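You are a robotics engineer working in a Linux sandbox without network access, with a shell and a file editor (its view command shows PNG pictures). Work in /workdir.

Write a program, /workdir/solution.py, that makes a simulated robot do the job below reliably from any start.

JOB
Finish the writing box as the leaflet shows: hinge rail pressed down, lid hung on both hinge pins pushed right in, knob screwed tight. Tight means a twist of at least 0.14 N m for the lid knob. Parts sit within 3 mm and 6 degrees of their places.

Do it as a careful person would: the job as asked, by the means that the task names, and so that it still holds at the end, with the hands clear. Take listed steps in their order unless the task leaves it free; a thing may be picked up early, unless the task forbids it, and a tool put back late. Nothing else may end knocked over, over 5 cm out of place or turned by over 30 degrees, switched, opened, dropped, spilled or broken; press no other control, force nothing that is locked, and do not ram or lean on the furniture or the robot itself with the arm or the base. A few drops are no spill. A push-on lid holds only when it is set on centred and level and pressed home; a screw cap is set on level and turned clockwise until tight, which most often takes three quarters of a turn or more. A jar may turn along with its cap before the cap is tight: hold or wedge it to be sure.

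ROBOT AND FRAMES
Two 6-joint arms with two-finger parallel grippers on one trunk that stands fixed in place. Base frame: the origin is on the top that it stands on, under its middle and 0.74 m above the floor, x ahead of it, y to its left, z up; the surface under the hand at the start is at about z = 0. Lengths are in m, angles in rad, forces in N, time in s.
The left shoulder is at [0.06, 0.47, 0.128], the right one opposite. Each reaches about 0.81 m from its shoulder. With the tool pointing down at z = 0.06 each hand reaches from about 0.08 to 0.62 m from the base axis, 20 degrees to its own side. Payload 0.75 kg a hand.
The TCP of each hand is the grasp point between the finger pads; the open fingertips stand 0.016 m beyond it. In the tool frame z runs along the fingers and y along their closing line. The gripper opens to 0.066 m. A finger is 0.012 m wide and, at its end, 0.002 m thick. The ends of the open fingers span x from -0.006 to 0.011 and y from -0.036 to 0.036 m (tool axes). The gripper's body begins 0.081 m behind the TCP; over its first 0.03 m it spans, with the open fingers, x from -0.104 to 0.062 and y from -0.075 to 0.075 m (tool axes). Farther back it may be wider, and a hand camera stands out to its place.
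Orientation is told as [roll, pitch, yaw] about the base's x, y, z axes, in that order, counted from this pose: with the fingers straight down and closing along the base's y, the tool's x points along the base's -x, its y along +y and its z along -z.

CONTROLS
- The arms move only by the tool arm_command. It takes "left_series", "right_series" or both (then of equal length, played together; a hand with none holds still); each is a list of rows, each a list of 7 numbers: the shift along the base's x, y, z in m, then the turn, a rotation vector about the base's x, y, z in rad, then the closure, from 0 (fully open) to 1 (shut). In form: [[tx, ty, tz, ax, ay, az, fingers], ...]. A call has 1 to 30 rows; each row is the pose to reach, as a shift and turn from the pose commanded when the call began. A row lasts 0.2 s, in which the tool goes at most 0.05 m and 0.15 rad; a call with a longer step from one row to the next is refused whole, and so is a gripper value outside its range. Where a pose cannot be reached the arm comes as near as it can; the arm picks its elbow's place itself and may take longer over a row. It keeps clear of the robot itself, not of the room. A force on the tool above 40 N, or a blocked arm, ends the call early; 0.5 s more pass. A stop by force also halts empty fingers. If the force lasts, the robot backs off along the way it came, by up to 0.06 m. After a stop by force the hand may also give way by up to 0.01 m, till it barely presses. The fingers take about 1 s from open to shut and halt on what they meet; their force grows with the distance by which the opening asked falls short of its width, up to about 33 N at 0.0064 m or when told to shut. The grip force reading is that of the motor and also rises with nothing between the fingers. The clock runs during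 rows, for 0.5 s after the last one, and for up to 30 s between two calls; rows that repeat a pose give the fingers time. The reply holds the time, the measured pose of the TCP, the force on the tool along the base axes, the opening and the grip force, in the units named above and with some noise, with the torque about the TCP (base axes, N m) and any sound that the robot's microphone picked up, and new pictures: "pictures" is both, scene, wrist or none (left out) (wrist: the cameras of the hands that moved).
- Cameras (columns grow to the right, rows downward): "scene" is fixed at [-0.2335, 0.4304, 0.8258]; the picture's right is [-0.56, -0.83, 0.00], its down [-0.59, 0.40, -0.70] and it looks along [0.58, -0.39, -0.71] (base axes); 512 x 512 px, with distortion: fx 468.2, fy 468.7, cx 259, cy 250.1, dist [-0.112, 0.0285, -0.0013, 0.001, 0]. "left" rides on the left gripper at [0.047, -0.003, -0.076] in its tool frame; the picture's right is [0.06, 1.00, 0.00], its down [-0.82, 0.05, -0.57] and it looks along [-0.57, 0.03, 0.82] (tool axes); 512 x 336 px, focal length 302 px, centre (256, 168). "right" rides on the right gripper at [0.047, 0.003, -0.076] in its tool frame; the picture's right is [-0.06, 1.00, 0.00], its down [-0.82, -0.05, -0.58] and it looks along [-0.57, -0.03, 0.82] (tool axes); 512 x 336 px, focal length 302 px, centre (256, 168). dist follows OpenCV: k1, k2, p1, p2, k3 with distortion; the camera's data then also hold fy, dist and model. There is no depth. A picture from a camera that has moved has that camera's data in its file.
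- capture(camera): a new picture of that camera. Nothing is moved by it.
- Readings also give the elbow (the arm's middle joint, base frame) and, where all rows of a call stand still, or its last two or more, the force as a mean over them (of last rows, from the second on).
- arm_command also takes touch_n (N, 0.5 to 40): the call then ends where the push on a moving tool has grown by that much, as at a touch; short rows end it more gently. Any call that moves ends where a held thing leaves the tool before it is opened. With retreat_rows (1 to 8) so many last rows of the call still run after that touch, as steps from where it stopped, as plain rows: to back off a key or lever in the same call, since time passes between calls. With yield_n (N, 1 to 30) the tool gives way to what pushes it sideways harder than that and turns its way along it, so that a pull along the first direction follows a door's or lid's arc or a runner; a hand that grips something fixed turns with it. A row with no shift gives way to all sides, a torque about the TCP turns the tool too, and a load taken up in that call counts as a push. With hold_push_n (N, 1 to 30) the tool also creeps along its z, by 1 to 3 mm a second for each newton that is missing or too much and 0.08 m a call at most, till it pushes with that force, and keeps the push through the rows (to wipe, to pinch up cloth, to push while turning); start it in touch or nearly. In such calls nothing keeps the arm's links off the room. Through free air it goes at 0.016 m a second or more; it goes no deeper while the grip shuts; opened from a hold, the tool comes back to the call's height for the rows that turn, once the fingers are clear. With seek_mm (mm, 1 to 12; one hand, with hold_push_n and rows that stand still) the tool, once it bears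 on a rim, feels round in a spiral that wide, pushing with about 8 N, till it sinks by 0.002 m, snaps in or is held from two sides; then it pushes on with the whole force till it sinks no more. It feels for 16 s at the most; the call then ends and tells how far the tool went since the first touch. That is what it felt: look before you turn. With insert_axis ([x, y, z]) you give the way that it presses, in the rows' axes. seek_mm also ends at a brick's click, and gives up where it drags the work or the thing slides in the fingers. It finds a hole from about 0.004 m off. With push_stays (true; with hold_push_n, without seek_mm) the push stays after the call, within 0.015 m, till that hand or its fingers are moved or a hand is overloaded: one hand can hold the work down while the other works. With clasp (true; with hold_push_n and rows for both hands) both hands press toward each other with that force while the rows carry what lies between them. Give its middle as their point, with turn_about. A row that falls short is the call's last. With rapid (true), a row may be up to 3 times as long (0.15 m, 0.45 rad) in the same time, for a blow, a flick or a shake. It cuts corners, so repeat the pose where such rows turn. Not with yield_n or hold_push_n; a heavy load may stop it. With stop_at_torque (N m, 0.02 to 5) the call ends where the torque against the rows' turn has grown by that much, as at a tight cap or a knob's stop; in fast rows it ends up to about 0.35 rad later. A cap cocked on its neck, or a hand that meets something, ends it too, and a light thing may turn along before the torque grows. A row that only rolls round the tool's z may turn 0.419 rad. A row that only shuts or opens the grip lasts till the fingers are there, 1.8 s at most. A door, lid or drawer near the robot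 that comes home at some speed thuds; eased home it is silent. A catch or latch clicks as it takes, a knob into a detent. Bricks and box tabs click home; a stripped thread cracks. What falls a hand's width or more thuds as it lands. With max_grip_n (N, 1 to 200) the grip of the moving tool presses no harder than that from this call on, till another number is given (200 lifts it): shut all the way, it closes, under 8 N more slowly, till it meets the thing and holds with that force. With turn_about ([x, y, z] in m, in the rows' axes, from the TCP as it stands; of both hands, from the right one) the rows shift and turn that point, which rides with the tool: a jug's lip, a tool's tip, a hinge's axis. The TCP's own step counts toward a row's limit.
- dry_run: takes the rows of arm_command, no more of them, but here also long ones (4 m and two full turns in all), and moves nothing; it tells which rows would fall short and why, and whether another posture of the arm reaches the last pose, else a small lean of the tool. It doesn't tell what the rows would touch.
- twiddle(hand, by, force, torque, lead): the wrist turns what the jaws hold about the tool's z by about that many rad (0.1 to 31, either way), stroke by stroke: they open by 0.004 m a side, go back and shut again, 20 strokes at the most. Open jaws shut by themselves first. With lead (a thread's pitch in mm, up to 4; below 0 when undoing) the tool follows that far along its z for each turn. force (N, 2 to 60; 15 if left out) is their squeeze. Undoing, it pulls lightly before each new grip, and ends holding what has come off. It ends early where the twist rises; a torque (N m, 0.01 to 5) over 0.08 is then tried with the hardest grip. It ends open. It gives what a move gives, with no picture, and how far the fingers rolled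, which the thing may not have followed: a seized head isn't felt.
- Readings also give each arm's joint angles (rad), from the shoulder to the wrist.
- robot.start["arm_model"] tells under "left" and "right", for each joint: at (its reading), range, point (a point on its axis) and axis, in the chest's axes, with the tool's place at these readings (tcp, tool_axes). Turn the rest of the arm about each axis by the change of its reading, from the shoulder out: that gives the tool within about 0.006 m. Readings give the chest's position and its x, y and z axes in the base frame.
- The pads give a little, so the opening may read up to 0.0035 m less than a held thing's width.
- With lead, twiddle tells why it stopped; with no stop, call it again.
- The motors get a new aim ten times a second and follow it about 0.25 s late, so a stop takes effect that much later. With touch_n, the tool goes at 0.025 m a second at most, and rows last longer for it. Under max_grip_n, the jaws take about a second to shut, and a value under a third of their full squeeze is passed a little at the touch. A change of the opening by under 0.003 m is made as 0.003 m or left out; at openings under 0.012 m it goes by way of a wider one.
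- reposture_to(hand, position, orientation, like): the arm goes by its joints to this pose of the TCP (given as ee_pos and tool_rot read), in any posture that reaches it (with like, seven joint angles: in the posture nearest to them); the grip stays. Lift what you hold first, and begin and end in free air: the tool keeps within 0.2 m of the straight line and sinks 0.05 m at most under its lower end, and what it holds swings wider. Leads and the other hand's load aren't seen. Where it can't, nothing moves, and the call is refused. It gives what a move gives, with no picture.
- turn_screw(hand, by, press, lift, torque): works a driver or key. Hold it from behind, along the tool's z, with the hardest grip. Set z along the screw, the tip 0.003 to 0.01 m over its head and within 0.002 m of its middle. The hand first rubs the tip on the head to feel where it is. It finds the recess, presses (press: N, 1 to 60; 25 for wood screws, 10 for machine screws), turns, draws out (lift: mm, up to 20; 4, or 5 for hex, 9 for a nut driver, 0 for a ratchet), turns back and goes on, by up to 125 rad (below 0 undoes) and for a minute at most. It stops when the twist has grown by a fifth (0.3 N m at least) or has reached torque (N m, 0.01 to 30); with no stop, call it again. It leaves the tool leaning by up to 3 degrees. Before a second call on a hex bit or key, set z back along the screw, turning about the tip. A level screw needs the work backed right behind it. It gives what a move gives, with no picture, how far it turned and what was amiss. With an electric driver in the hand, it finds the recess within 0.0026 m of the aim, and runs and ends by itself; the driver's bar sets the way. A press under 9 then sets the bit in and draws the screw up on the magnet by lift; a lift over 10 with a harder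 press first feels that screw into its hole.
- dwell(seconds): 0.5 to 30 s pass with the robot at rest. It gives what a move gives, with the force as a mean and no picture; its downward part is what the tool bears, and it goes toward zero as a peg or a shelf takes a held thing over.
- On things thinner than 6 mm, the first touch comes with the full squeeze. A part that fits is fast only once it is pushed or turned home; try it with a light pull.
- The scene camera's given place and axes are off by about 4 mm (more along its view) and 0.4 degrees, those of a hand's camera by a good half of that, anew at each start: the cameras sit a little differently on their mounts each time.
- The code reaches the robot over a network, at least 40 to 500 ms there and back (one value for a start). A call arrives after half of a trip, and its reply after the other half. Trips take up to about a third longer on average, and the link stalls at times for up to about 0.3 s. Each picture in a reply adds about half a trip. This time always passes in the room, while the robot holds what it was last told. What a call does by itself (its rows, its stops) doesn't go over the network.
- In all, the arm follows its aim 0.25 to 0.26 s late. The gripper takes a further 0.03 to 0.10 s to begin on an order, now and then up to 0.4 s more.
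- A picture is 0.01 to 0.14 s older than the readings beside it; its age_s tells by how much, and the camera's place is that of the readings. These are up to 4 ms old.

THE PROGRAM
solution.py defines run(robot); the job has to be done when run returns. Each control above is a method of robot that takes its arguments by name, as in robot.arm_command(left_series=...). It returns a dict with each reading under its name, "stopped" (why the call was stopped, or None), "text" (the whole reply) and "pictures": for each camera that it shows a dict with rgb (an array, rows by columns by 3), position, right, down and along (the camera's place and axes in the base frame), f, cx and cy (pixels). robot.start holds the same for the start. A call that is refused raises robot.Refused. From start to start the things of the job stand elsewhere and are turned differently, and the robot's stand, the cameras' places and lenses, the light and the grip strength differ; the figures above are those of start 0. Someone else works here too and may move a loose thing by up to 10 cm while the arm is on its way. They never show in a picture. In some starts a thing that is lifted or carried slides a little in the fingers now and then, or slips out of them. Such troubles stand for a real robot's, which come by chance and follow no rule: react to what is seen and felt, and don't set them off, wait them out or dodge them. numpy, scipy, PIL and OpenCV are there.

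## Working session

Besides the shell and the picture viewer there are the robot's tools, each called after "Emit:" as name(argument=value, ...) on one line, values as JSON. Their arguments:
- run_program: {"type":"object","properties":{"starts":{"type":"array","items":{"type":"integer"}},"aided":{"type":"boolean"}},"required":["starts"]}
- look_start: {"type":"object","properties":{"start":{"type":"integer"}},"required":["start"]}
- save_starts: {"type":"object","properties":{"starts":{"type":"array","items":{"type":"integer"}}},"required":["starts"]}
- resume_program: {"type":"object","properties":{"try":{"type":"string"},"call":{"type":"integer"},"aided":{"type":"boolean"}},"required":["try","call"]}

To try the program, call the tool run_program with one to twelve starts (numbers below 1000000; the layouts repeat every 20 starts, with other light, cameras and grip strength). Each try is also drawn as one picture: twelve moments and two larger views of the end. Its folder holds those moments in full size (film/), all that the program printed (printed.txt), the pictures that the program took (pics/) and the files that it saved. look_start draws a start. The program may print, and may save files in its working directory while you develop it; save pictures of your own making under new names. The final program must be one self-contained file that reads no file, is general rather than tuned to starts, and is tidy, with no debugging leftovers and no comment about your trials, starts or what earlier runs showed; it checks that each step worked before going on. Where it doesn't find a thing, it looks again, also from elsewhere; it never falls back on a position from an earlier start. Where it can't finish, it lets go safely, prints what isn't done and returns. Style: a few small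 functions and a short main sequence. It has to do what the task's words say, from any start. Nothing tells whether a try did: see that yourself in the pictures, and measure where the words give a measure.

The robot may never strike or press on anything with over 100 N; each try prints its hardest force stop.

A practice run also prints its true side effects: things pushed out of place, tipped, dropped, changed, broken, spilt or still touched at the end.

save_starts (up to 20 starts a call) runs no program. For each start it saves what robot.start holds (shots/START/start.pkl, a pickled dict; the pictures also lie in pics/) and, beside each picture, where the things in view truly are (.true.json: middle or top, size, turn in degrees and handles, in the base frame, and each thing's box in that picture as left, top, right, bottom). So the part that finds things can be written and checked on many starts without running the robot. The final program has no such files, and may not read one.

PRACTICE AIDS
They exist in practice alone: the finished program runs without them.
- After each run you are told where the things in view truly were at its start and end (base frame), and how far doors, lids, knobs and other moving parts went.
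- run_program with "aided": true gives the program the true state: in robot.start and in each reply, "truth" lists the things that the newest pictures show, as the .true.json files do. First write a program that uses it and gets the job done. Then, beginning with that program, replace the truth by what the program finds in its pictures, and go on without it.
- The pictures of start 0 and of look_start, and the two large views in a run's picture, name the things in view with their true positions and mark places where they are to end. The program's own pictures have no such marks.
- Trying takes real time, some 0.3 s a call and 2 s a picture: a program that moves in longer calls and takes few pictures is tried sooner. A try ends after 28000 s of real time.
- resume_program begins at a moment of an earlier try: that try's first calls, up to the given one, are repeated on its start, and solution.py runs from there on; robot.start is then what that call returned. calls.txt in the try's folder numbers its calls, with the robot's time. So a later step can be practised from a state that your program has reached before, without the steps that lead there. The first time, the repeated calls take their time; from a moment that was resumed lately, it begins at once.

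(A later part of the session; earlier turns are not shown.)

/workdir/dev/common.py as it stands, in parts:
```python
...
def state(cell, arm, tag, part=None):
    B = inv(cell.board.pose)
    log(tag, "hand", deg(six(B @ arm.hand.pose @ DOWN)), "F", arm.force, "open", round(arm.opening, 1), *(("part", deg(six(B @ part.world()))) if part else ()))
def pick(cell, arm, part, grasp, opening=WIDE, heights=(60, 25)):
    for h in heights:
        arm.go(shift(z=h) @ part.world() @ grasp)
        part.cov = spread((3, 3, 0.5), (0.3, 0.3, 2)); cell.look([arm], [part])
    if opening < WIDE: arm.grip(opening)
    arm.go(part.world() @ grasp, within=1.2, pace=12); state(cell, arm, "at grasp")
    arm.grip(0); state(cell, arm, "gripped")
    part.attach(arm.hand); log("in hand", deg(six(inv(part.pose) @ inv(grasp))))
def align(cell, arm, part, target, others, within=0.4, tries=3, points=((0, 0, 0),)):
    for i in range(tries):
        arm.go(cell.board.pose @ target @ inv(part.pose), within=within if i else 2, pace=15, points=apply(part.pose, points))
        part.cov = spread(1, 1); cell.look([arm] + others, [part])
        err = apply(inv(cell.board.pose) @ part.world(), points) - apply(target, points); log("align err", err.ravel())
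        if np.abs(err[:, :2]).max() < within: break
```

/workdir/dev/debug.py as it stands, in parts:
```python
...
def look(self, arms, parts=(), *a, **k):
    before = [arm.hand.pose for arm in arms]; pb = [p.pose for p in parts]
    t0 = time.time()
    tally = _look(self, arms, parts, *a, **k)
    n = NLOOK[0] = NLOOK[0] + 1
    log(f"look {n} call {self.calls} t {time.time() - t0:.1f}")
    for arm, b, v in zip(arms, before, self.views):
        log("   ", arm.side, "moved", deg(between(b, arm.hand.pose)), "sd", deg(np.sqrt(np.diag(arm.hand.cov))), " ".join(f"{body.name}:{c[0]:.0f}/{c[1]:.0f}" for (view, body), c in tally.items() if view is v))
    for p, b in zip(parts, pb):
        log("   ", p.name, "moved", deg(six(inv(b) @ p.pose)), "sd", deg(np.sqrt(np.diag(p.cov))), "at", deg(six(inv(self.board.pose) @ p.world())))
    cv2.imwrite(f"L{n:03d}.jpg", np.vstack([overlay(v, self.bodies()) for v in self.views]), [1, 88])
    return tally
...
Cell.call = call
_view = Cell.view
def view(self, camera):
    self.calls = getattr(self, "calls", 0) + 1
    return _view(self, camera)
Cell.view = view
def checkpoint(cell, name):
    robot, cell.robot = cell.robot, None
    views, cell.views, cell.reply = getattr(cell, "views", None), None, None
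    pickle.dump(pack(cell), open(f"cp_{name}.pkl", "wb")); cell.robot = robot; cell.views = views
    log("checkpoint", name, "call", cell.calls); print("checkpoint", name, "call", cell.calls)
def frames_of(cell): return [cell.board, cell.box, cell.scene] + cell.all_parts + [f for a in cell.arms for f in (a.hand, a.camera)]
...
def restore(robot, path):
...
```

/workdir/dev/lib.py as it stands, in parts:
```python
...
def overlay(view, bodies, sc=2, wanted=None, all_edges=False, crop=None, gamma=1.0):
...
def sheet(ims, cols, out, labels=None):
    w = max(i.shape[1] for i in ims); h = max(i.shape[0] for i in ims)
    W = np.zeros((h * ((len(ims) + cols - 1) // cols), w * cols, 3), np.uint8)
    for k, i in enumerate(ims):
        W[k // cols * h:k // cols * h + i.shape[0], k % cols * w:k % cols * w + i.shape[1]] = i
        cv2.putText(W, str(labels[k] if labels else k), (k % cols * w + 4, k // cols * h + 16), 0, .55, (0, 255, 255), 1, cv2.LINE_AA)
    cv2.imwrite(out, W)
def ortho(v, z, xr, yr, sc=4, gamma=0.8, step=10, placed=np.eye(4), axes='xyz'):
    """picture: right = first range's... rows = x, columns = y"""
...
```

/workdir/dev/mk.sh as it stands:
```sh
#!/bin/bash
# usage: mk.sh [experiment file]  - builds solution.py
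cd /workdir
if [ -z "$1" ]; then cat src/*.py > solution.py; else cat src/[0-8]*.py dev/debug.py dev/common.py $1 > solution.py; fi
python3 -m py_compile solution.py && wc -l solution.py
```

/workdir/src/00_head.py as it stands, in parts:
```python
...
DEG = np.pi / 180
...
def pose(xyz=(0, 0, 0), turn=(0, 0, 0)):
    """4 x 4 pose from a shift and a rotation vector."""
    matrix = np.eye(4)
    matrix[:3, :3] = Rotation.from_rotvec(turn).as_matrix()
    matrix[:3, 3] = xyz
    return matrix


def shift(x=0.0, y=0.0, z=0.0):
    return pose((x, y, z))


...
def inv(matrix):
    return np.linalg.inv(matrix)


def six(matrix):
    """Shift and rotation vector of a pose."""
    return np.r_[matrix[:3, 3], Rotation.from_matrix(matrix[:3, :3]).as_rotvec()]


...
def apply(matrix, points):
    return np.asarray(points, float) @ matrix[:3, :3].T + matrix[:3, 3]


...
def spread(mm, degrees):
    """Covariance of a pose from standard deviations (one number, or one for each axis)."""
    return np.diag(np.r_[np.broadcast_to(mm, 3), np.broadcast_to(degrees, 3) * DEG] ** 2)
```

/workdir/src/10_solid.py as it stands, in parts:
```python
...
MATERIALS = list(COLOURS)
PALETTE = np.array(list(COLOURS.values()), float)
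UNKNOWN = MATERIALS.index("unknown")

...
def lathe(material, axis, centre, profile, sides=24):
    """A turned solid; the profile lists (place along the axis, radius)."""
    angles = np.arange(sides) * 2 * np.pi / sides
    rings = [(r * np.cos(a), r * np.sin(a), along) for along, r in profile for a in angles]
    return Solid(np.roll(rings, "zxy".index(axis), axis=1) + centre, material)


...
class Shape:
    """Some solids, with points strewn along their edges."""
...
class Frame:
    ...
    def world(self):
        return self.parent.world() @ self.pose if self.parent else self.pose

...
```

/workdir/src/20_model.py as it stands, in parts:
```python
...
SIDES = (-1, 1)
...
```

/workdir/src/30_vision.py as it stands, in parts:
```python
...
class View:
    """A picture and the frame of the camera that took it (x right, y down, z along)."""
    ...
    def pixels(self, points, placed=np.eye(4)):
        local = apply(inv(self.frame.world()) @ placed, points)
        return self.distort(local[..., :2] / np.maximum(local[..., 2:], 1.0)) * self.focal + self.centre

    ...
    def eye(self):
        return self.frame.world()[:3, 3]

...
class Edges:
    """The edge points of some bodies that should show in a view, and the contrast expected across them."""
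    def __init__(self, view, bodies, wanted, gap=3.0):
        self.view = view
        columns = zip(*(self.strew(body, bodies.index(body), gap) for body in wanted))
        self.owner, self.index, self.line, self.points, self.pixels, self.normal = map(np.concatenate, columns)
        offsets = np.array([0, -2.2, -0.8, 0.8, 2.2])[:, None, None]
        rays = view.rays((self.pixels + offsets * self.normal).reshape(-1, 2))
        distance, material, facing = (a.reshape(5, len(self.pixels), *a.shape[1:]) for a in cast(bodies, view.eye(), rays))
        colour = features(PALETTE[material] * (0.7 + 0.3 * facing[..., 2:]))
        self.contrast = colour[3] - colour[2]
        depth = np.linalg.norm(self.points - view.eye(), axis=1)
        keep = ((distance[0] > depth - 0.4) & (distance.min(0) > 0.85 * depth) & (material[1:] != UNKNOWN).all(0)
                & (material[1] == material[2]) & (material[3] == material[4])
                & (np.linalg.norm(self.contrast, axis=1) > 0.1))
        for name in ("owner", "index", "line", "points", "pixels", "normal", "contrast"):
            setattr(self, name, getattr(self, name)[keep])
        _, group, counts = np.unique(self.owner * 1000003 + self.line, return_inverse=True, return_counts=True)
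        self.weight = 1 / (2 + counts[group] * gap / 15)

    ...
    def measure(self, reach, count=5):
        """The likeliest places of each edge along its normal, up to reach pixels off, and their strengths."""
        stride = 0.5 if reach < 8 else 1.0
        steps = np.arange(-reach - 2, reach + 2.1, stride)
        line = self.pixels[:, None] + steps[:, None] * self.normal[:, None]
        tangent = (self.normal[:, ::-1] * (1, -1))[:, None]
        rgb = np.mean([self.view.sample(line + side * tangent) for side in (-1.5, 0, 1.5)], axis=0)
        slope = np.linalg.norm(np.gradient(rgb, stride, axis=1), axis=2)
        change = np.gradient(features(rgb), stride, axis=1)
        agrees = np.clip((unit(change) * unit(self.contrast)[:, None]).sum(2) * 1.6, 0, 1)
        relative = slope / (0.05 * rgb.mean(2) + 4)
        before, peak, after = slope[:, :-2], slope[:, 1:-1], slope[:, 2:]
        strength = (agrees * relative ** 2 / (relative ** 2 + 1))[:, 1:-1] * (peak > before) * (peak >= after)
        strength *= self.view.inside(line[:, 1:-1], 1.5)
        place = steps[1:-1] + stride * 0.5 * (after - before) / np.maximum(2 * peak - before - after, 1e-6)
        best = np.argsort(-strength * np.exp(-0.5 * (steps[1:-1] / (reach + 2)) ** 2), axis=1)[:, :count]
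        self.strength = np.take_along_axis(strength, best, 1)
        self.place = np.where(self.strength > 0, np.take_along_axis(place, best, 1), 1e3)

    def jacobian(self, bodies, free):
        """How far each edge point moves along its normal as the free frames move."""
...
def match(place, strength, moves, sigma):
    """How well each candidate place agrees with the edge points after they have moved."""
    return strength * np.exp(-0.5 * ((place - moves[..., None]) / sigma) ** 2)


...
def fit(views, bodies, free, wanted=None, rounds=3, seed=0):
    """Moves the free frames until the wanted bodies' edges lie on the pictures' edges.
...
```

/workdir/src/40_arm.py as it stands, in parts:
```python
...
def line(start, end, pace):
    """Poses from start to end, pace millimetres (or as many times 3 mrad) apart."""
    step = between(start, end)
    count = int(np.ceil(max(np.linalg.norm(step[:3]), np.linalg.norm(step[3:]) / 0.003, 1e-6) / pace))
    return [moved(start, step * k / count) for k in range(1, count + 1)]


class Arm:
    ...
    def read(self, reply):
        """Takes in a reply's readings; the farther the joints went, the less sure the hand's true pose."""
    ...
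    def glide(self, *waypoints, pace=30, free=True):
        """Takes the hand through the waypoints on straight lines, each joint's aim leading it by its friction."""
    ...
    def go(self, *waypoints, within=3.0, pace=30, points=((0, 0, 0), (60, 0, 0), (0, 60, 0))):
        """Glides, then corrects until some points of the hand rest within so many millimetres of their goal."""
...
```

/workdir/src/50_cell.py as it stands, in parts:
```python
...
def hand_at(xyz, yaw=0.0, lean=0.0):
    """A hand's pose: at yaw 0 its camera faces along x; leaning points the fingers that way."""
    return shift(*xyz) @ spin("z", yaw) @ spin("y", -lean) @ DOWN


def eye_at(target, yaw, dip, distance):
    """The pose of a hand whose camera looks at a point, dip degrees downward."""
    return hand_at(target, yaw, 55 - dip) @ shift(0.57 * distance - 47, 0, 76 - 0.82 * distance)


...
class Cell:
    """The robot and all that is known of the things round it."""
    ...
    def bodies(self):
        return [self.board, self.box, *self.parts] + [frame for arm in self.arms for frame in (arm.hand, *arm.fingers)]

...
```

View /workdir/runs/018_start1/L035.jpg

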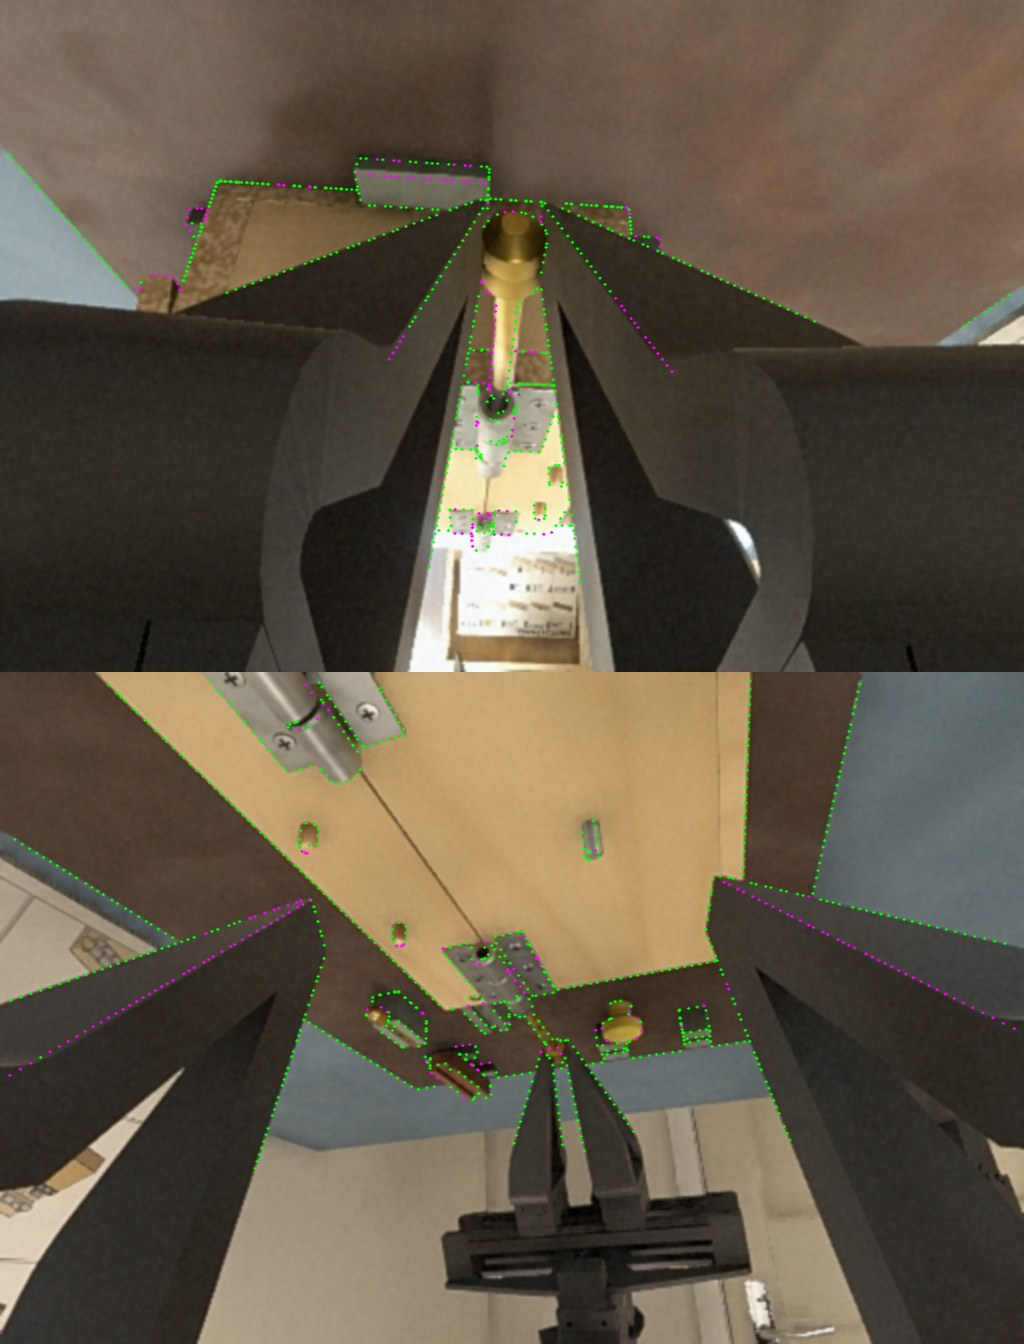

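View /workdir/runs/018_start1/L036.jpg

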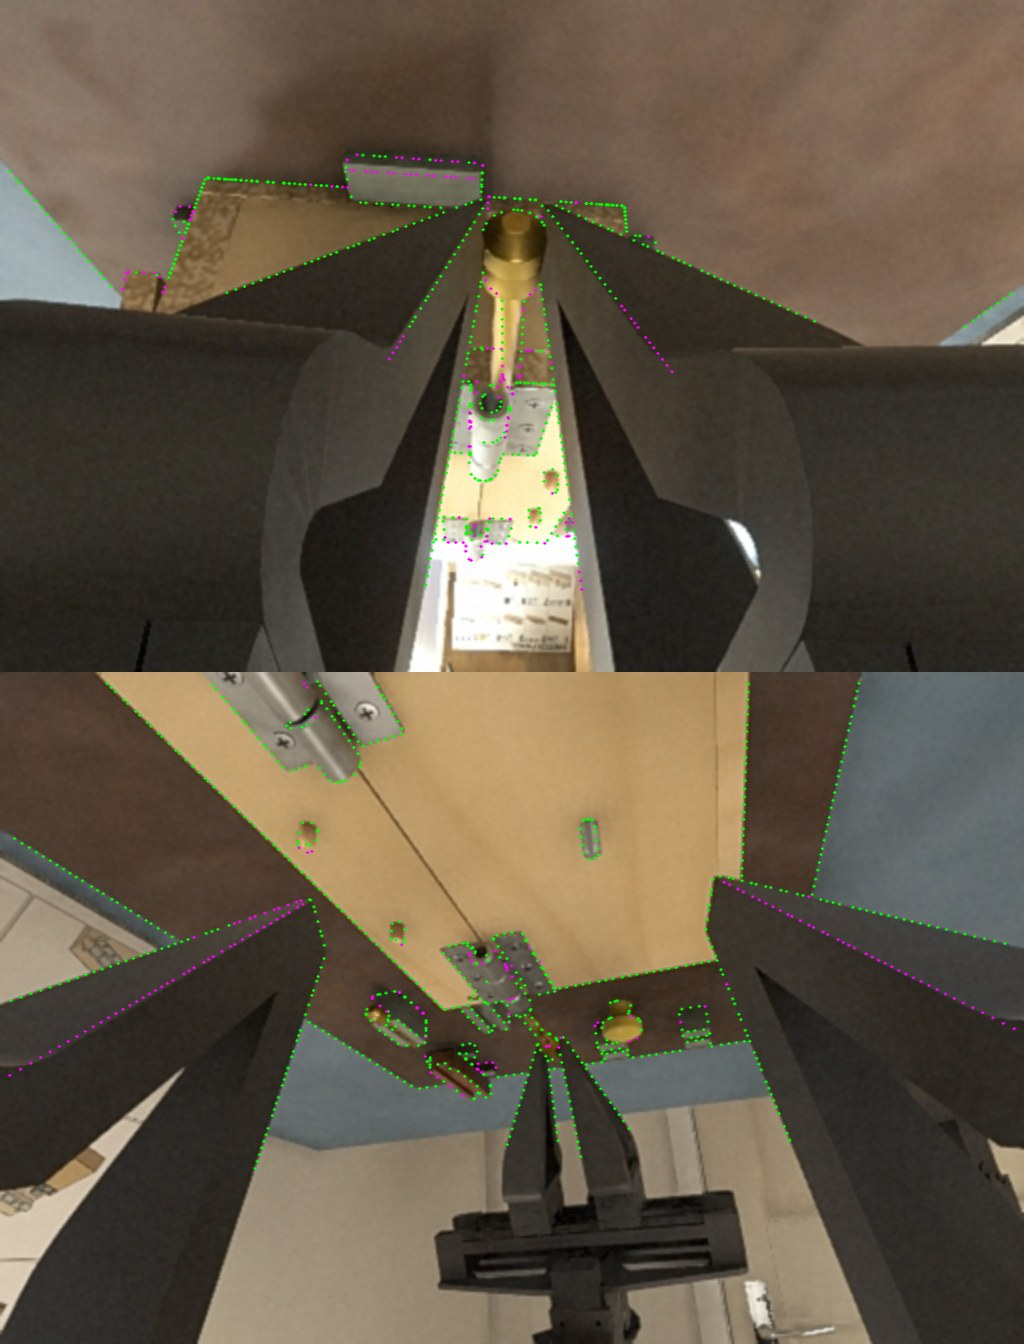

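```bash
cd /workdir; ls runs/018_start1/pics | tr '\n' ' '; python3 - <<'E'
import cv2,glob,numpy as np
fs=sorted(glob.glob('runs/018_start1/pics/*_left.png'))[-8:]
print(fs)
ims=[]
for f in fs:
    im=cv2.imread(f); ims.append(cv2.resize(im[90:240,230:282],None,fx=4.5,fy=4.5,interpolation=cv2.INTER_CUBIC))
cv2.imwrite('pics/o.png',np.hstack(ims[1:7]))
E
```

```text
189_right.json 189_right.png 193_right.json 193_right.png 195_left.json 195_left.png 197_left.json 197_left.png 205_left.json 205_left.png 206_right.json 206_right.png 208_left.json 208_left.png 209_right.json 209_right.png 213_left.json 213_left.png 214_right.json 214_right.png 216_left.json 216_left.png 217_right.json 217_right.png 219_left.json 219_left.png 220_right.json 220_right.png 222_left.json 222_left.png 223_right.json 223_right.png ['runs/018_start1/pics/195_left.png', 'runs/018_start1/pics/197_left.png', 'runs/018_start1/pics/205_left.png', 'runs/018_start1/pics/208_left.png', 'runs/018_start1/pics/213_left.png', 'runs/018_start1/pics/216_left.png', 'runs/018_start1/pics/219_left.png', 'runs/018_start1/pics/222_left.png']
```

View /workdir/pics/o.png

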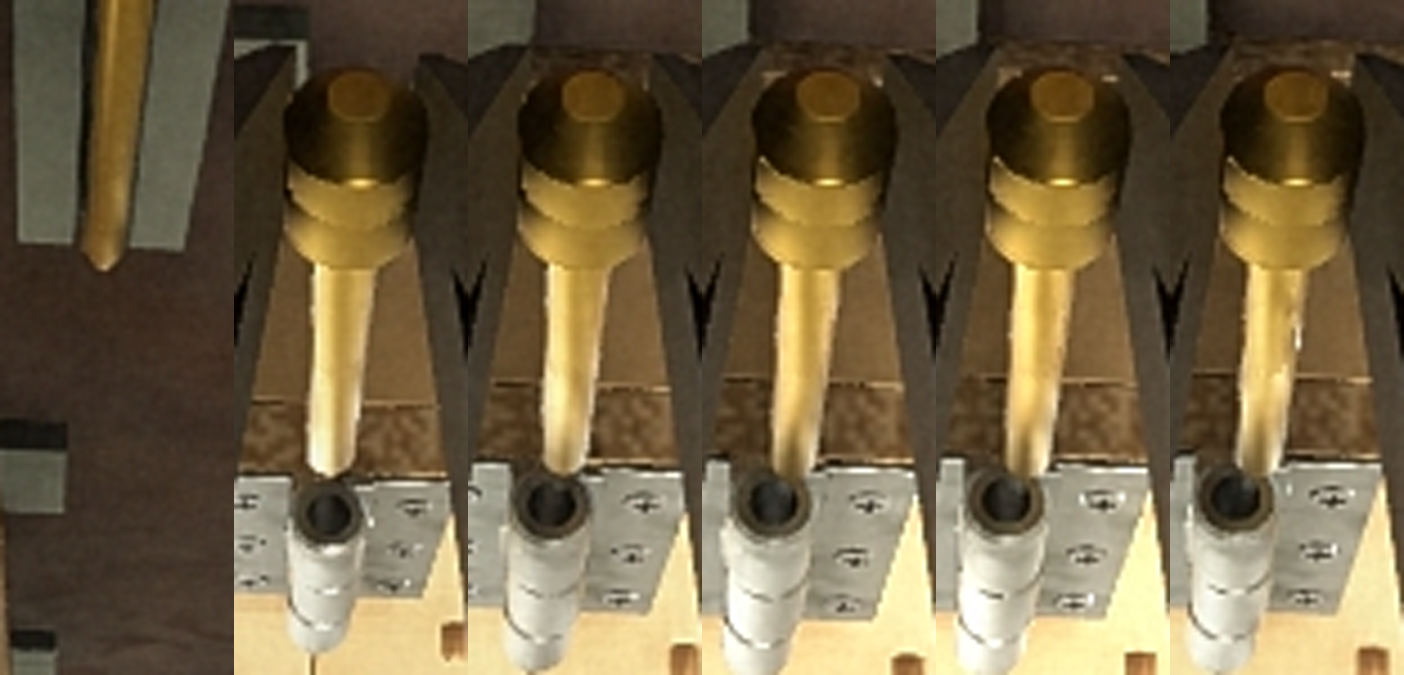

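```bash
cd /workdir; df -h /workdir | tail -1; du -sh runs; cat runs/018_start1/pics/205_left.json | head -c 600; python3 - <<'E'
s=open('dev/debug.py').read()
s=s.replace('''    t0 = time.time()
    tally = _look''','''    t0 = time.time(); prior = snapshot(self)
    tally = _look''')
s=s.replace('''    cv2.imwrite(f"L{n:03d}.jpg"''','''    pickle.dump(dict(prior=prior, post=snapshot(self), arms=[a.side for a in arms], free=[frames_of(self).index(p) for p in parts], views=[v.saved for v in self.views]), open(f"L{n:03d}.pkl", "wb"))
    cv2.imwrite(f"L{n:03d}.jpg"''')
s=s.replace('''_view = Cell.view
''','''_view = Cell.view
_init = View.__init__
def init(self, frame, picture):
    _init(self, frame, picture)
    self.saved = dict({k: v for k, v in picture.items() if k != "rgb"}, name=frame.name, jpg=cv2.imencode(".jpg", picture["rgb"][..., ::-1], [1, 98, cv2.IMWRITE_JPEG_SAMPLING_FACTOR, cv2.IMWRITE_JPEG_SAMPLING_FACTOR_444])[1])
View.__init__ = init
def snapshot(cell):
    fr = frames_of(cell)
    return dict(frames=[(f.pose, f.cov, fr.index(f.parent) if f.parent else None) for f in fr], parts=[fr.index(p) for p in cell.parts], openings=[a.opening for a in cell.arms])
''')
open('dev/debug.py','w').write(s)
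E
cat >> dev/lib.py <<'E'
def frames_of(cell): return [cell.board, cell.box, cell.scene] + cell.all_parts + [f for a in cell.arms for f in (a.hand, a.camera)]
class Fake:
    start = pickle.load(open('/workdir/shots/1/start.pkl', 'rb'))
def load(run, n, which='post'):
    d = pickle.load(open(glob.glob(f'/workdir/runs/{run:03d}_*/L{n:03d}.pkl')[0] if isinstance(run, int) else f'{run}/L{n:03d}.pkl', 'rb')); s = d[which]
    cell = Cell(Fake); fr = frames_of(cell)
    for f, (p, c, parent) in zip(fr, s['frames']): f.pose, f.cov, f.parent = p, c, None if parent is None else fr[parent]
    cell.parts = [fr[i] for i in s['parts']]
    for a, o in zip(cell.arms, s['openings']):
        a.opening = o
        for finger, k in zip(a.fingers, SIDES): finger.pose = shift(y=k * o / 2)
    cams = dict(left=cell.left.camera, right=cell.right.camera, scene=cell.scene)
    views = [View(cams[v['name']], dict(v, rgb=cv2.imdecode(v['jpg'], 1)[..., ::-1])) for v in d['views']]
    return cell, views, [getattr(cell, a).hand for a in d['arms']] + [fr[i] for i in d['free']]
def deg(e): return np.r_[e[:3], e[3:] / DEG]
E
cat > dev/e7.py <<'E'
PAD = shift(-2.5, 0, -10)
def run(robot):
    cell = restore(robot, "/workdir/runs/017_start1/cp_l_done.pkl"); B = cell.board.pose; L, R = cell.arms; P = cell.pins[0]
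    R.go(B @ eye_at((-22, 110, 80), 45, 35, 190), pace=45); cell.look([R])
    pick(cell, L, P, hand_at((0, 6, 0), -90, 28) @ PAD, 26)
    L.glide(shift(z=60) @ L.hand.pose, pace=15); state(cell, L, "lifted")
    P.cov = spread(1, 2); cell.look([L, R], [P])
    seat = shift(-21.8, 94.7, 79.5); ends = ((0, -50, 0), (0, 0, 0))
    align(cell, L, P, shift(0, 70, 0) @ seat, [R], 2, 1, ends)
    R.go(B @ eye_at((-22, 130, 80), 45, 30, 190), pace=45); P.cov = spread(1, 2); cell.look([L, R], [P])
    align(cell, L, P, shift(0, 60, 25) @ seat, [R], 2, 1, ends)
    align(cell, L, P, shift(0, 10, 25) @ seat, [R], 2, 1, ends)
    align(cell, L, P, shift(-30, 10, 15) @ seat, [R], 2, 1, ends)
    align(cell, L, P, shift(0, 60, 25) @ seat, [R], 2, 1, ends)
    align(cell, L, P, shift(0, 54, 0) @ seat, [R], 0.6, 1, ends)
    checkpoint(cell, "pin")
E
dev/mk.sh dev/e7.py
```

```text
/dev/vda        252G  1.7G   80G   3% /
274M	runs
{"position": [0.2954, 0.2628, 0.1357], "right": [0.9993, 0.0269, -0.0253], "down": [0.0347, -0.4556, 0.8895], "along": [0.0124, -0.8898, -0.4562], "f": 302.2, "cx": 256.0, "cy": 168.0, "age_s": 0.022}834 solution.py
```

Emit:
resume_program(try="017_start1", call=152, aided=true)

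```text
start 1: the program ran to its end; ended at 361 s after 55 calls; force stops 0; side effects: hb pin0 is still touched; picture: runs/019_start1/film.png
truly, at the start (base frame, m): box partition middle [0.255, 0.3, 0.039], turned -90.0 degrees; box lid middle [0.274, -0.24, 0.037], turned -90.0 degrees; pen rest middle [0.41, 0.312, 0.031], turned -90.0 degrees; hinge pin middle [0.35, 0.209, 0.033], turned 0.0 degrees; hinge pin middle [0.41, 0.199, 0.033], turned 180.0 degrees; hinge rail middle [0.402, -0.24, 0.037], turned -90.0 degrees; lid knob middle [0.273, 0.261, 0.027], turned -175.0 degrees
truly, at the end (base frame, m): box lid middle [0.254, 0.009, 0.067], turned -90.0 degrees; pen rest middle [0.41, 0.312, 0.031], turned -90.0 degrees; hinge pin middle [0.298, 0.14, 0.08], turned 7.0 degrees; hinge pin middle [0.41, 0.199, 0.033], turned 180.0 degrees; hinge rail middle [0.314, 0.01, 0.075], turned -90.0 degrees; lid knob middle [0.273, 0.261, 0.027], turned -175.0 degrees; plywood writing box middle [0.275, 0.009, 0.044], turned -90.0 degrees; hinged box board middle [0.32, 0.01, 0.018], turned -90.0 degrees; writing box leaflet middle [0.608, -0.032, 0.133], turned -90.0 degrees
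checkpoint pin call 207
```

```bash
cd /workdir; grep -v "left moved\|right moved" runs/019_start1/log.txt | cut -c1-220
```

```text
look 31 call 154 t 0.8
look 32 call 156 t 1.0
    left pin moved [ 0.48 -1.07  0.06 -0.12  0.   -0.09] sd [0.09 0.45 0.46 0.27 0.3  0.18] at [ 30.68 216.93  33.26  -0.12   0.    -0.09]
look 33 call 158 t 0.8
    left pin moved [-0.03  0.67  0.35 -0.09 -0.    0.06] sd [0.07 0.37 0.38 0.25 0.3  0.15] at [ 30.65 217.6   33.61  -0.21   0.    -0.03]
at grasp hand [ 29.67 226.78  43.76 -21.96 -21.96 -88.36] F [ 0.5  0.1 -0.4] open 25.8
gripped hand [ 29.97 226.99  43.87 -21.87 -22.04 -88.33] F [-0.62  0.11 -0.07] open 8.6
in hand [-0.69  0.91  0.25  0.22 -0.18 -0.22]
lifted hand [ 30.66 227.27 102.56 -22.08 -21.97 -87.96] F [ 2.1 -1.2  0. ] open 8.6
look 34 call 164 t 1.7
    left pin moved [-0.19 -0.61 -0.3   2.14  0.05  2.41] sd [0.09 0.27 0.17 0.28 1.98 0.21] at [ 31.02 217.83  91.93   1.91   0.4    2.9 ]
look 35 call 167 t 1.8
    left pin moved [-0.1  -0.04 -0.42 -0.73  0.05  0.19] sd [0.08 0.27 0.17 0.31 1.   0.17] at [-22.25 163.91  80.65  -1.04  -0.14   0.16]
align err [-0.32 -0.78  2.06 -0.45 -0.79  1.15]
look 36 call 170 t 1.8
    left pin moved [ 0.03  0.22 -0.22  2.87 -0.09 -0.17] sd [0.09 0.28 0.16 0.35 1.98 0.21] at [-22.01 164.11  80.68   1.81  -0.24  -0.04]
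look 37 call 173 t 1.6
    left pin moved [-0.37 -0.15  0.45 -2.29  0.08 -2.12] sd [0.07 0.24 0.15 0.23 1.   0.17] at [-20.49 155.06 104.57  -2.18   0.2   -1.94]
align err [-0.38  0.43  1.98  1.31  0.36  0.07]
look 38 call 180 t 1.8
    left pin moved [-0.29 -0.27 -0.63  1.58  0.03 -0.96] sd [0.09 0.2  0.12 0.35 1.   0.28] at [-20.99 103.92 105.04   1.1    0.17  -0.49]
align err [ 0.38 -0.77 -0.41  0.81 -0.78  0.54]
look 39 call 194 t 1.8
    left pin moved [ 0.52 -0.16 -0.25  1.51 -0.04  1.1 ] sd [0.09 0.19 0.11 0.35 1.   0.24] at [-49.67 106.48  94.08   1.45   0.35   1.8 ]
align err [ 3.7   1.82 -1.69  2.13  1.78 -0.42]
look 40 call 203 t 1.7
    left pin moved [-0.33  0.46  0.36 -1.31  0.03 -0.94] sd [0.07 0.22 0.13 0.26 1.   0.22] at [-22.67 155.46 104.01  -1.07   0.22  -1.18]
align err [-1.9   0.78  0.44 -0.87  0.76 -0.49]
look 41 call 207 t 1.5
    left pin moved [ 0.55 -0.75 -0.89  2.18  0.02  2.73] sd [0.08 0.26 0.15 0.31 1.   0.24] at [-21.24 148.01  78.25   2.29  -0.28   2.35]
align err [ 2.61 -0.61 -3.24  0.56 -0.69 -1.25]
checkpoint pin call 207
```

```bash
cd /workdir; cat > dev/t7.py <<'E'
exec(open('/workdir/dev/lib.py').read())
ims=[]
for n in (35,36,37,38,39,41):
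    cell,views,free=load(19,n); P=cell.pins[0]
    for v in views[::-1]:
        # ortho in the plane through the pin's axis that faces the camera
        W=P.world(); e=apply(inv(W),v.eye()); a=np.arctan2(e[0],e[2]); T=W@pose(turn=(0,a,0))
        im=ortho(v,0,(-8,8),(-58,18),sc=9,step=100,placed=T,gamma=1)
        for (y0,r0),(y1,r1) in zip([(-50.4,.75),(-44,2),(0,2),(0,5),(10.3,5)],[(-44,2),(0,2),(0,5),(10.3,5),(13.5,2.1)]):
            for k in (1,-1):
                for t in np.linspace(0,1,8): cv2.circle(im,(int((y0+(y1-y0)*t+58)*9),int((k*(r0+(r1-r0)*t)+8)*9)),1,(0,255,0),-1)
        ims.append(im)
sheet(ims,2,'pics/o.png')
E
python3 dev/t7.py
```

```text
(no output)
```

View /workdir/pics/o.png

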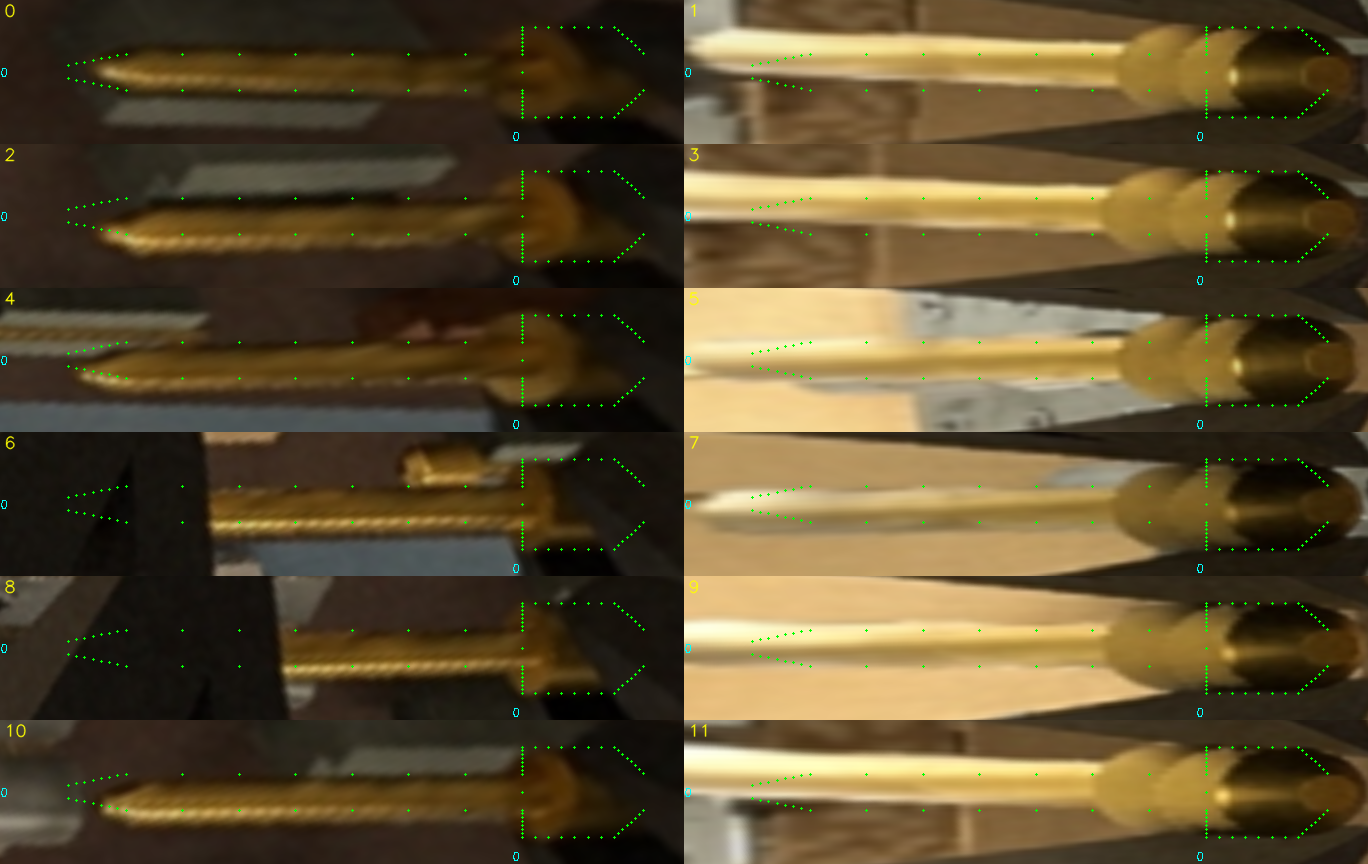

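```bash
cd /workdir; python3 - <<'E'
s=open('src/30_vision.py').read()
s=s.replace('''        self.contrast = colour[3] - colour[2]
''','''        self.contrast = colour[3] - colour[2]
        self.glint = (material[3] == BRASS).astype(int) - (material[2] == BRASS)
''')
s=s.replace('''& (np.linalg.norm(self.contrast, axis=1) > 0.1))''','''& (np.linalg.norm(self.contrast, axis=1) > 0.1) & ((material[2] != BRASS) | (material[3] != BRASS)))''')
s=s.replace('"normal", "contrast"):','"normal", "contrast", "glint"):')
s=s.replace('''        relative = slope / (0.05''','''        brighter = self.glint[:, None] * np.gradient(rgb[..., :2].sum(2), axis=1) > 0
        agrees = np.where(self.glint[:, None], np.maximum(brighter, 0.5 * agrees) * np.sqrt(slope / (slope.max(1, keepdims=True) + 1e-6)), agrees)
        relative = slope / (0.05''')
open('src/30_vision.py','w').write(s)
s=open('src/10_solid.py').read()
s=s.replace('UNKNOWN = MATERIALS.index("unknown")','UNKNOWN, BRASS = MATERIALS.index("unknown"), MATERIALS.index("brass")')
open('src/10_solid.py','w').write(s)
E
cat > dev/t8.py <<'E'
exec(open('/workdir/dev/lib.py').read())
def pin(r=2.35,L=50.4,c=5.5,rt=0.7,h=10.3,H=13.5,R=5):
    return Shape([lathe("brass", "y", (0, 0, 0), [(-L, rt), (-L+c, r), (0, r)]), lathe("brass", "y", (0, 0, 0), [(0, R), (h, R), (H, 2.1)])],0.7)
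data=[load(19,n) for n in range(34,42)]
p0=load(19,34,'prior')[0].pins[0].pose
def show(pose_,shape):
    ims=[]
    for cell,views,free in data[1:7]:
        P=cell.pins[0]; P.pose=pose_; P.shape=shape
        for v in views[::-1]:
            c=v.pixels([(0,-18,0)],P.world())[0]
            ims.append(overlay(v,cell.bodies(),4,[P],crop=(c[0]-38,c[1]-(60 if v is views[0] else 38),c[0]+38,c[1]+32)))
    sheet(ims,4,'pics/o.png')
if __name__=='__main__':
  for r in (2.2,2.35,2.5):
    sh=pin(r); print('r',r)
    for cell,views,free in data:
        P=cell.pins[0]; P.shape=sh; P.pose=p0; P.cov=spread(1,2)
        t=fit(views,cell.bodies(),[P],[P])
        print(deg(six(inv(p0)@P.pose)), 'tip',apply(inv(p0)@P.pose,(0,-50,0))-(0,-50,0),[f"{c[0]:.0f}/{c[1]:.0f}" for c in t.values()])
E
python3 dev/t8.py
```

```text
r 2.2
[-0.67 -0.13  0.14 -0.89 -0.28  0.17] tip [-0.52 -0.12  0.91] ['55/59', '32/34']
[-0.64 -0.31 -0.03 -0.95 -0.23  0.18] tip [-0.48 -0.3   0.79] ['47/52', '42/43']
[-0.57 -0.33 -0.13 -0.4  -0.68 -0.11] tip [-0.66 -0.33  0.22] ['47/51', '46/46']
[-0.7  -0.54 -0.3   0.27  0.32  0.12] tip [-0.59 -0.54 -0.54] ['42/51', '45/47']
[-1.03 -0.26 -1.26  2.03 -0.07  0.06] tip [-0.98 -0.23 -3.03] ['34/56', '44/46']
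[-0.61 -0.73 -1.09  3.04 -0.09 -0.13] tip [-0.72 -0.66 -3.74] ['39/53', '38/40']
[-0.57 -0.8  -0.98  1.96  0.08 -0.67] tip [-1.15 -0.76 -2.69] ['30/38', '43/45']
[-0.63 -0.64 -0.78  1.98 -0.28 -0.32] tip [-0.9  -0.61 -2.51] ['48/52', '49/52']
r 2.35
[-0.65 -0.26  0.06 -0.68 -0.11  0.18] tip [-0.49 -0.26  0.65] ['54/58', '30/33']
[-0.65 -0.1  -0.01 -0.92  0.08  0.28] tip [-0.41 -0.09  0.79] ['44/52', '45/46']
[-0.66 -0.3  -0.16 -0.56 -0.16  0.18] tip [-0.51 -0.3   0.33] ['52/58', '47/47']
[-0.67 -0.77 -0.56  0.46  0.31  0.27] tip [-0.43 -0.77 -0.96] ['41/49', '49/51']
[-0.81 -0.11 -1.31  2.68 -0.18  0.37] tip [-0.48 -0.05 -3.65] ['30/53', '38/42']
[-0.55 -0.95 -1.23  2.41 -0.07 -0.28] tip [-0.8  -0.9  -3.33] ['39/50', '38/41']
[-0.51 -0.8  -1.03  2.56 -0.02 -0.29] tip [-0.76 -0.75 -3.27] ['36/46', '42/43']
[-0.67 -0.84 -0.86  1.53 -0.18  0.01] tip [-0.66 -0.82 -2.19] ['46/49', '43/50']
r 2.5
[-0.67 -0.1   0.06 -0.51  0.13  0.19] tip [-0.51 -0.1   0.5 ] ['46/50', '31/34']
[-0.66 -0.02  0.04 -0.79  0.29  0.32] tip [-0.38 -0.02  0.73] ['50/57', '45/45']
[-0.63 -0.1  -0.14 -0.33  0.07  0.09] tip [-0.56 -0.1   0.15] ['49/55', '43/44']
[-0.59 -0.94 -0.69  0.54  0.38  0.24] tip [-0.38 -0.93 -1.17] ['39/47', '45/49']
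[-0.55 -0.61 -1.63  1.02  0.22 -0.  ] tip [-0.55 -0.6  -2.52] ['29/49', '30/33']
[-0.72 -0.76 -1.23  1.47  0.11  0.2 ] tip [-0.54 -0.75 -2.51] ['41/55', '35/40']
[-0.53 -0.96 -1.11  2.67 -0.01 -0.29] tip [-0.79 -0.91 -3.44] ['35/43', '46/47']
[-0.66 -1.01 -1.06  1.4   0.18  0.08] tip [-0.6  -0.99 -2.28] ['46/49', '42/50']
```

```bash
cd /workdir; cat > dev/t9.py <<'E'
exec(open('/workdir/dev/lib.py').read())
ims=[]
for n in range(34,42):
    cell,views,free=load(19,n)
    im=cv2.resize(np.clip(views[0].rgb[95:215,236:278,::-1],0,255).astype(np.uint8),None,fx=4,fy=4,interpolation=cv2.INTER_CUBIC)
    for y in range(0,480,40): cv2.line(im,(0,y),(20,y),(0,255,0))
    ims.append(im)
sheet(ims,8,'pics/o.png',list(range(34,42)))
E
python3 dev/t9.py;  grep "left moved\|right moved" runs/019_start1/log.txt | cut -c1-200 | tail -16
```

```text
    left moved [-0.17  0.57 -0.08  0.08  0.08  0.22] sd [0.06 0.08 0.1  0.04 0.03 0.03] board:441/493 box:61/75 hinge rail:12/13 left pin:39/48 right pin:40/62
    right moved [ 0.27  0.2  -0.17 -0.01 -0.08 -0.11] sd [0.06 0.08 0.08 0.04 0.02 0.03] board:259/277 hinge rail:144/155 left pin:37/41 right pin:15/17 pen rest:65/80 lid:157/174
    left moved [-0.22  0.14  0.54  0.11  0.04 -0.06] sd [0.08 0.09 0.11 0.04 0.05 0.03] board:153/176 box:129/178 hinge rail:76/102 left pin:37/51 lid:60/78
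    right moved [-0.19  0.03 -0.02  0.01 -0.01 -0.01] sd [0.06 0.07 0.08 0.03 0.02 0.03] board:189/224 hinge rail:143/153 left pin:38/50 right pin:17/18 pen rest:30/38 lid:157/172
    left moved [ 0.12 -0.01  0.05 -0.02 -0.01  0.08] sd [0.07 0.08 0.09 0.04 0.04 0.03] board:151/174 box:137/179 hinge rail:77/100 left pin:34/46 lid:59/75
    right moved [-0.04  0.04  0.04 -0.01  0.06  0.06] sd [0.06 0.07 0.09 0.04 0.03 0.03] board:185/225 hinge rail:121/135 left pin:46/56 right pin:10/12 pen rest:27/32 lid:153/181
    left moved [ 0.8   0.81  0.25 -0.01 -0.07 -0.09] sd [0.13 0.12 0.12 0.05 0.06 0.04] board:158/203 box:207/239 hinge rail:32/53 left pin:41/46 lid:78/95
    right moved [ 0.05  0.01 -0.01  0.03  0.01  0.03] sd [0.05 0.06 0.08 0.03 0.02 0.03] board:242/276 hinge rail:118/135 left pin:45/57 right pin:10/12 pen rest:39/45 lid:155/182
    left moved [-0.48 -0.58  0.26 -0.2   0.08 -0.06] sd [0.05 0.06 0.07 0.04 0.04 0.03] board:79/92 box:133/159 hinge rail:165/192 left pin:36/54 lid:206/243
    right moved [-0.41 -0.06 -0.1  -0.01 -0.04  0.03] sd [0.06 0.07 0.09 0.03 0.03 0.03] board:241/287 hinge rail:106/119 left pin:47/55 right pin:6/7 pen rest:74/88 lid:151/169 knob:13/21
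    left moved [-0.55  0.47  0.14 -0.01 -0.03  0.05] sd [0.05 0.07 0.06 0.04 0.04 0.03] board:100/121 box:232/269 hinge rail:139/153 left pin:36/49 lid:178/207
    right moved [ 0.4  -0.43 -0.    0.07  0.07  0.01] sd [0.07 0.08 0.11 0.04 0.03 0.03] board:213/255 box:15/27 hinge rail:54/58 left pin:34/41 right pin:10/14 pen rest:4/4 lid:154/156 knob:23/32
    left moved [ 0.56  0.35 -0.5   0.18  0.02  0.1 ] sd [0.13 0.12 0.12 0.05 0.06 0.04] board:161/202 box:210/249 hinge rail:44/60 left pin:40/45 lid:84/107
    right moved [-0.12  0.45  0.14 -0.04  0.03  0.02] sd [0.06 0.07 0.09 0.04 0.03 0.03] board:237/275 hinge rail:130/145 left pin:52/58 right pin:11/12 pen rest:30/34 lid:151/180
    left moved [-0.18 -0.52  0.12  0.06 -0.05 -0.2 ] sd [0.09 0.1  0.11 0.04 0.05 0.04] board:138/175 box:187/234 hinge rail:95/120 left pin:30/39 lid:56/73
    right moved [ 0.12  0.14  0.03  0.01 -0.04 -0.02] sd [0.06 0.07 0.09 0.04 0.03 0.03] board:164/206 hinge rail:133/145 left pin:42/49 right pin:11/12 pen rest:10/10 lid:153/181
```

View /workdir/pics/o.png

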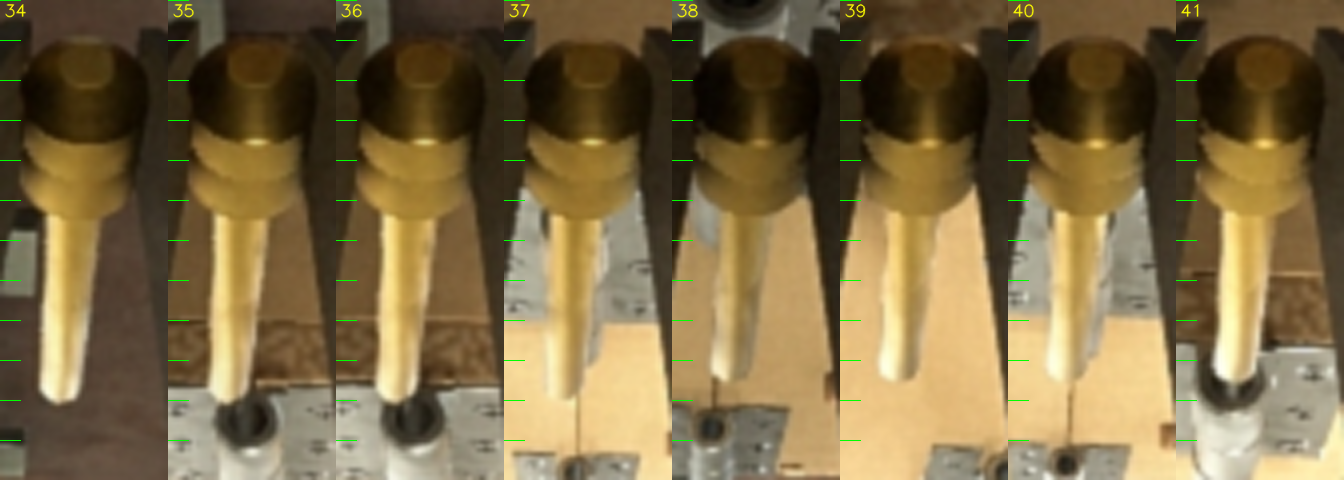

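```bash
cd /workdir; cat > dev/t10.py <<'E'
exec(open('/workdir/dev/t8.py').read().split("if __name__")[0])
from scipy.optimize import least_squares
# joint geometry fit: numeric, on matched edge places
g0=np.array([2.35,50.4,5.5,0.7,10.3,13.5,5.0])
use=[0,1,2,6,7]
for it in range(3):
    sh=pin(*g0); rows=[];rhs=[];wts=[]
    for gi,i in enumerate(use):
        cell,views,free=data[i]; P=cell.pins[0]; P.shape=sh; P.pose=p0 if it==0 else P.pose; P.cov=spread(1,2)
        fit(views,cell.bodies(),[P],[P])
        for v in views:
            e=Edges(v,cell.bodies(),[P],1.0); e.measure(2.5)
            odds=match(e.place,e.strength,np.zeros(len(e.place)),1.0); k=odds.argmax(1); d=e.place[np.arange(len(k)),k]; w=odds.max(1); d[w<.05]=0
            loc=apply(inv(P.world()),e.points); rad=np.hypot(loc[:,0],loc[:,2])
            J=e.jacobian(cell.bodies(),[P])
            radial=(J[:,0]*loc[:,0]+J[:,2]*loc[:,2])/rad; ax=J[:,1]
            r,L,c,rt,h,H,R=g0; y=loc[:,1]; head=(rad>r+.1)|(y>1)
            t=np.clip((-L+c-y)/c,0,1); u=np.clip((y-h)/(H-h),0,1); cone=(y<-L+c+.01)
            G=np.c_[radial*(1-t)*~head, -ax*cone, ax*cone*(1-t), radial*t, ax*(y>h-.01)*(1-u), ax*u, radial*head*(1-u)]
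            A=np.zeros((len(d),7+12)); A[:,:7]=G; o=7+6*(i>3); A[:,o:o+6]=J
            ref=data[0 if i<=3 else 6][0].pins[0].pose
            rows.append(A*np.sqrt(w)[:,None]); rhs.append((d+J@six(inv(ref)@P.pose))*np.sqrt(w))
    A=np.vstack(rows); b=np.concatenate(rhs)
    pr=np.diag(np.r_[1/np.array([1,2,2,.5,1,1,1.])**2,np.tile([1,1,1,1000,1e5,1000],2)])
    N=A.T@A/1.5+pr; x=np.linalg.solve(N,A.T@b/1.5); g0=g0+x[:7]
    print(g0,np.sqrt(np.diag(np.linalg.inv(N)))[:7],np.std(b-A@x))
sh=pin(*g0); ims=[]
for i in (0,1,6,7):
    cell,views,free=data[i]; P=cell.pins[0]; P.shape=sh; P.cov=spread(1,2); fit(views,cell.bodies(),[P],[P])
    for v in views[::-1]:
        c=v.pixels([(0,-18,0)],P.world())[0]
        ims.append(overlay(v,cell.bodies(),4,[P],crop=(c[0]-42,c[1]-(70 if v is views[0] else 42),c[0]+42,c[1]+42)))
sheet(ims,4,'pics/o.png')
E
python3 dev/t10.py
```

```text
[ 2.31 49.13  4.66  0.7  11.01 13.5   4.91] [0.02 0.67 0.76 0.25 0.29 1.   0.06] 0.42286211084561726
[ 2.3  48.45  4.1   0.7  11.44 13.5   4.86] [0.02 0.59 0.67 0.26 0.28 1.   0.06] 0.4215430309035805
[ 2.29 48.34  3.94  0.58 11.58 13.5   4.84] [0.02 0.47 0.56 0.24 0.27 1.   0.05] 0.4112479189661425
```

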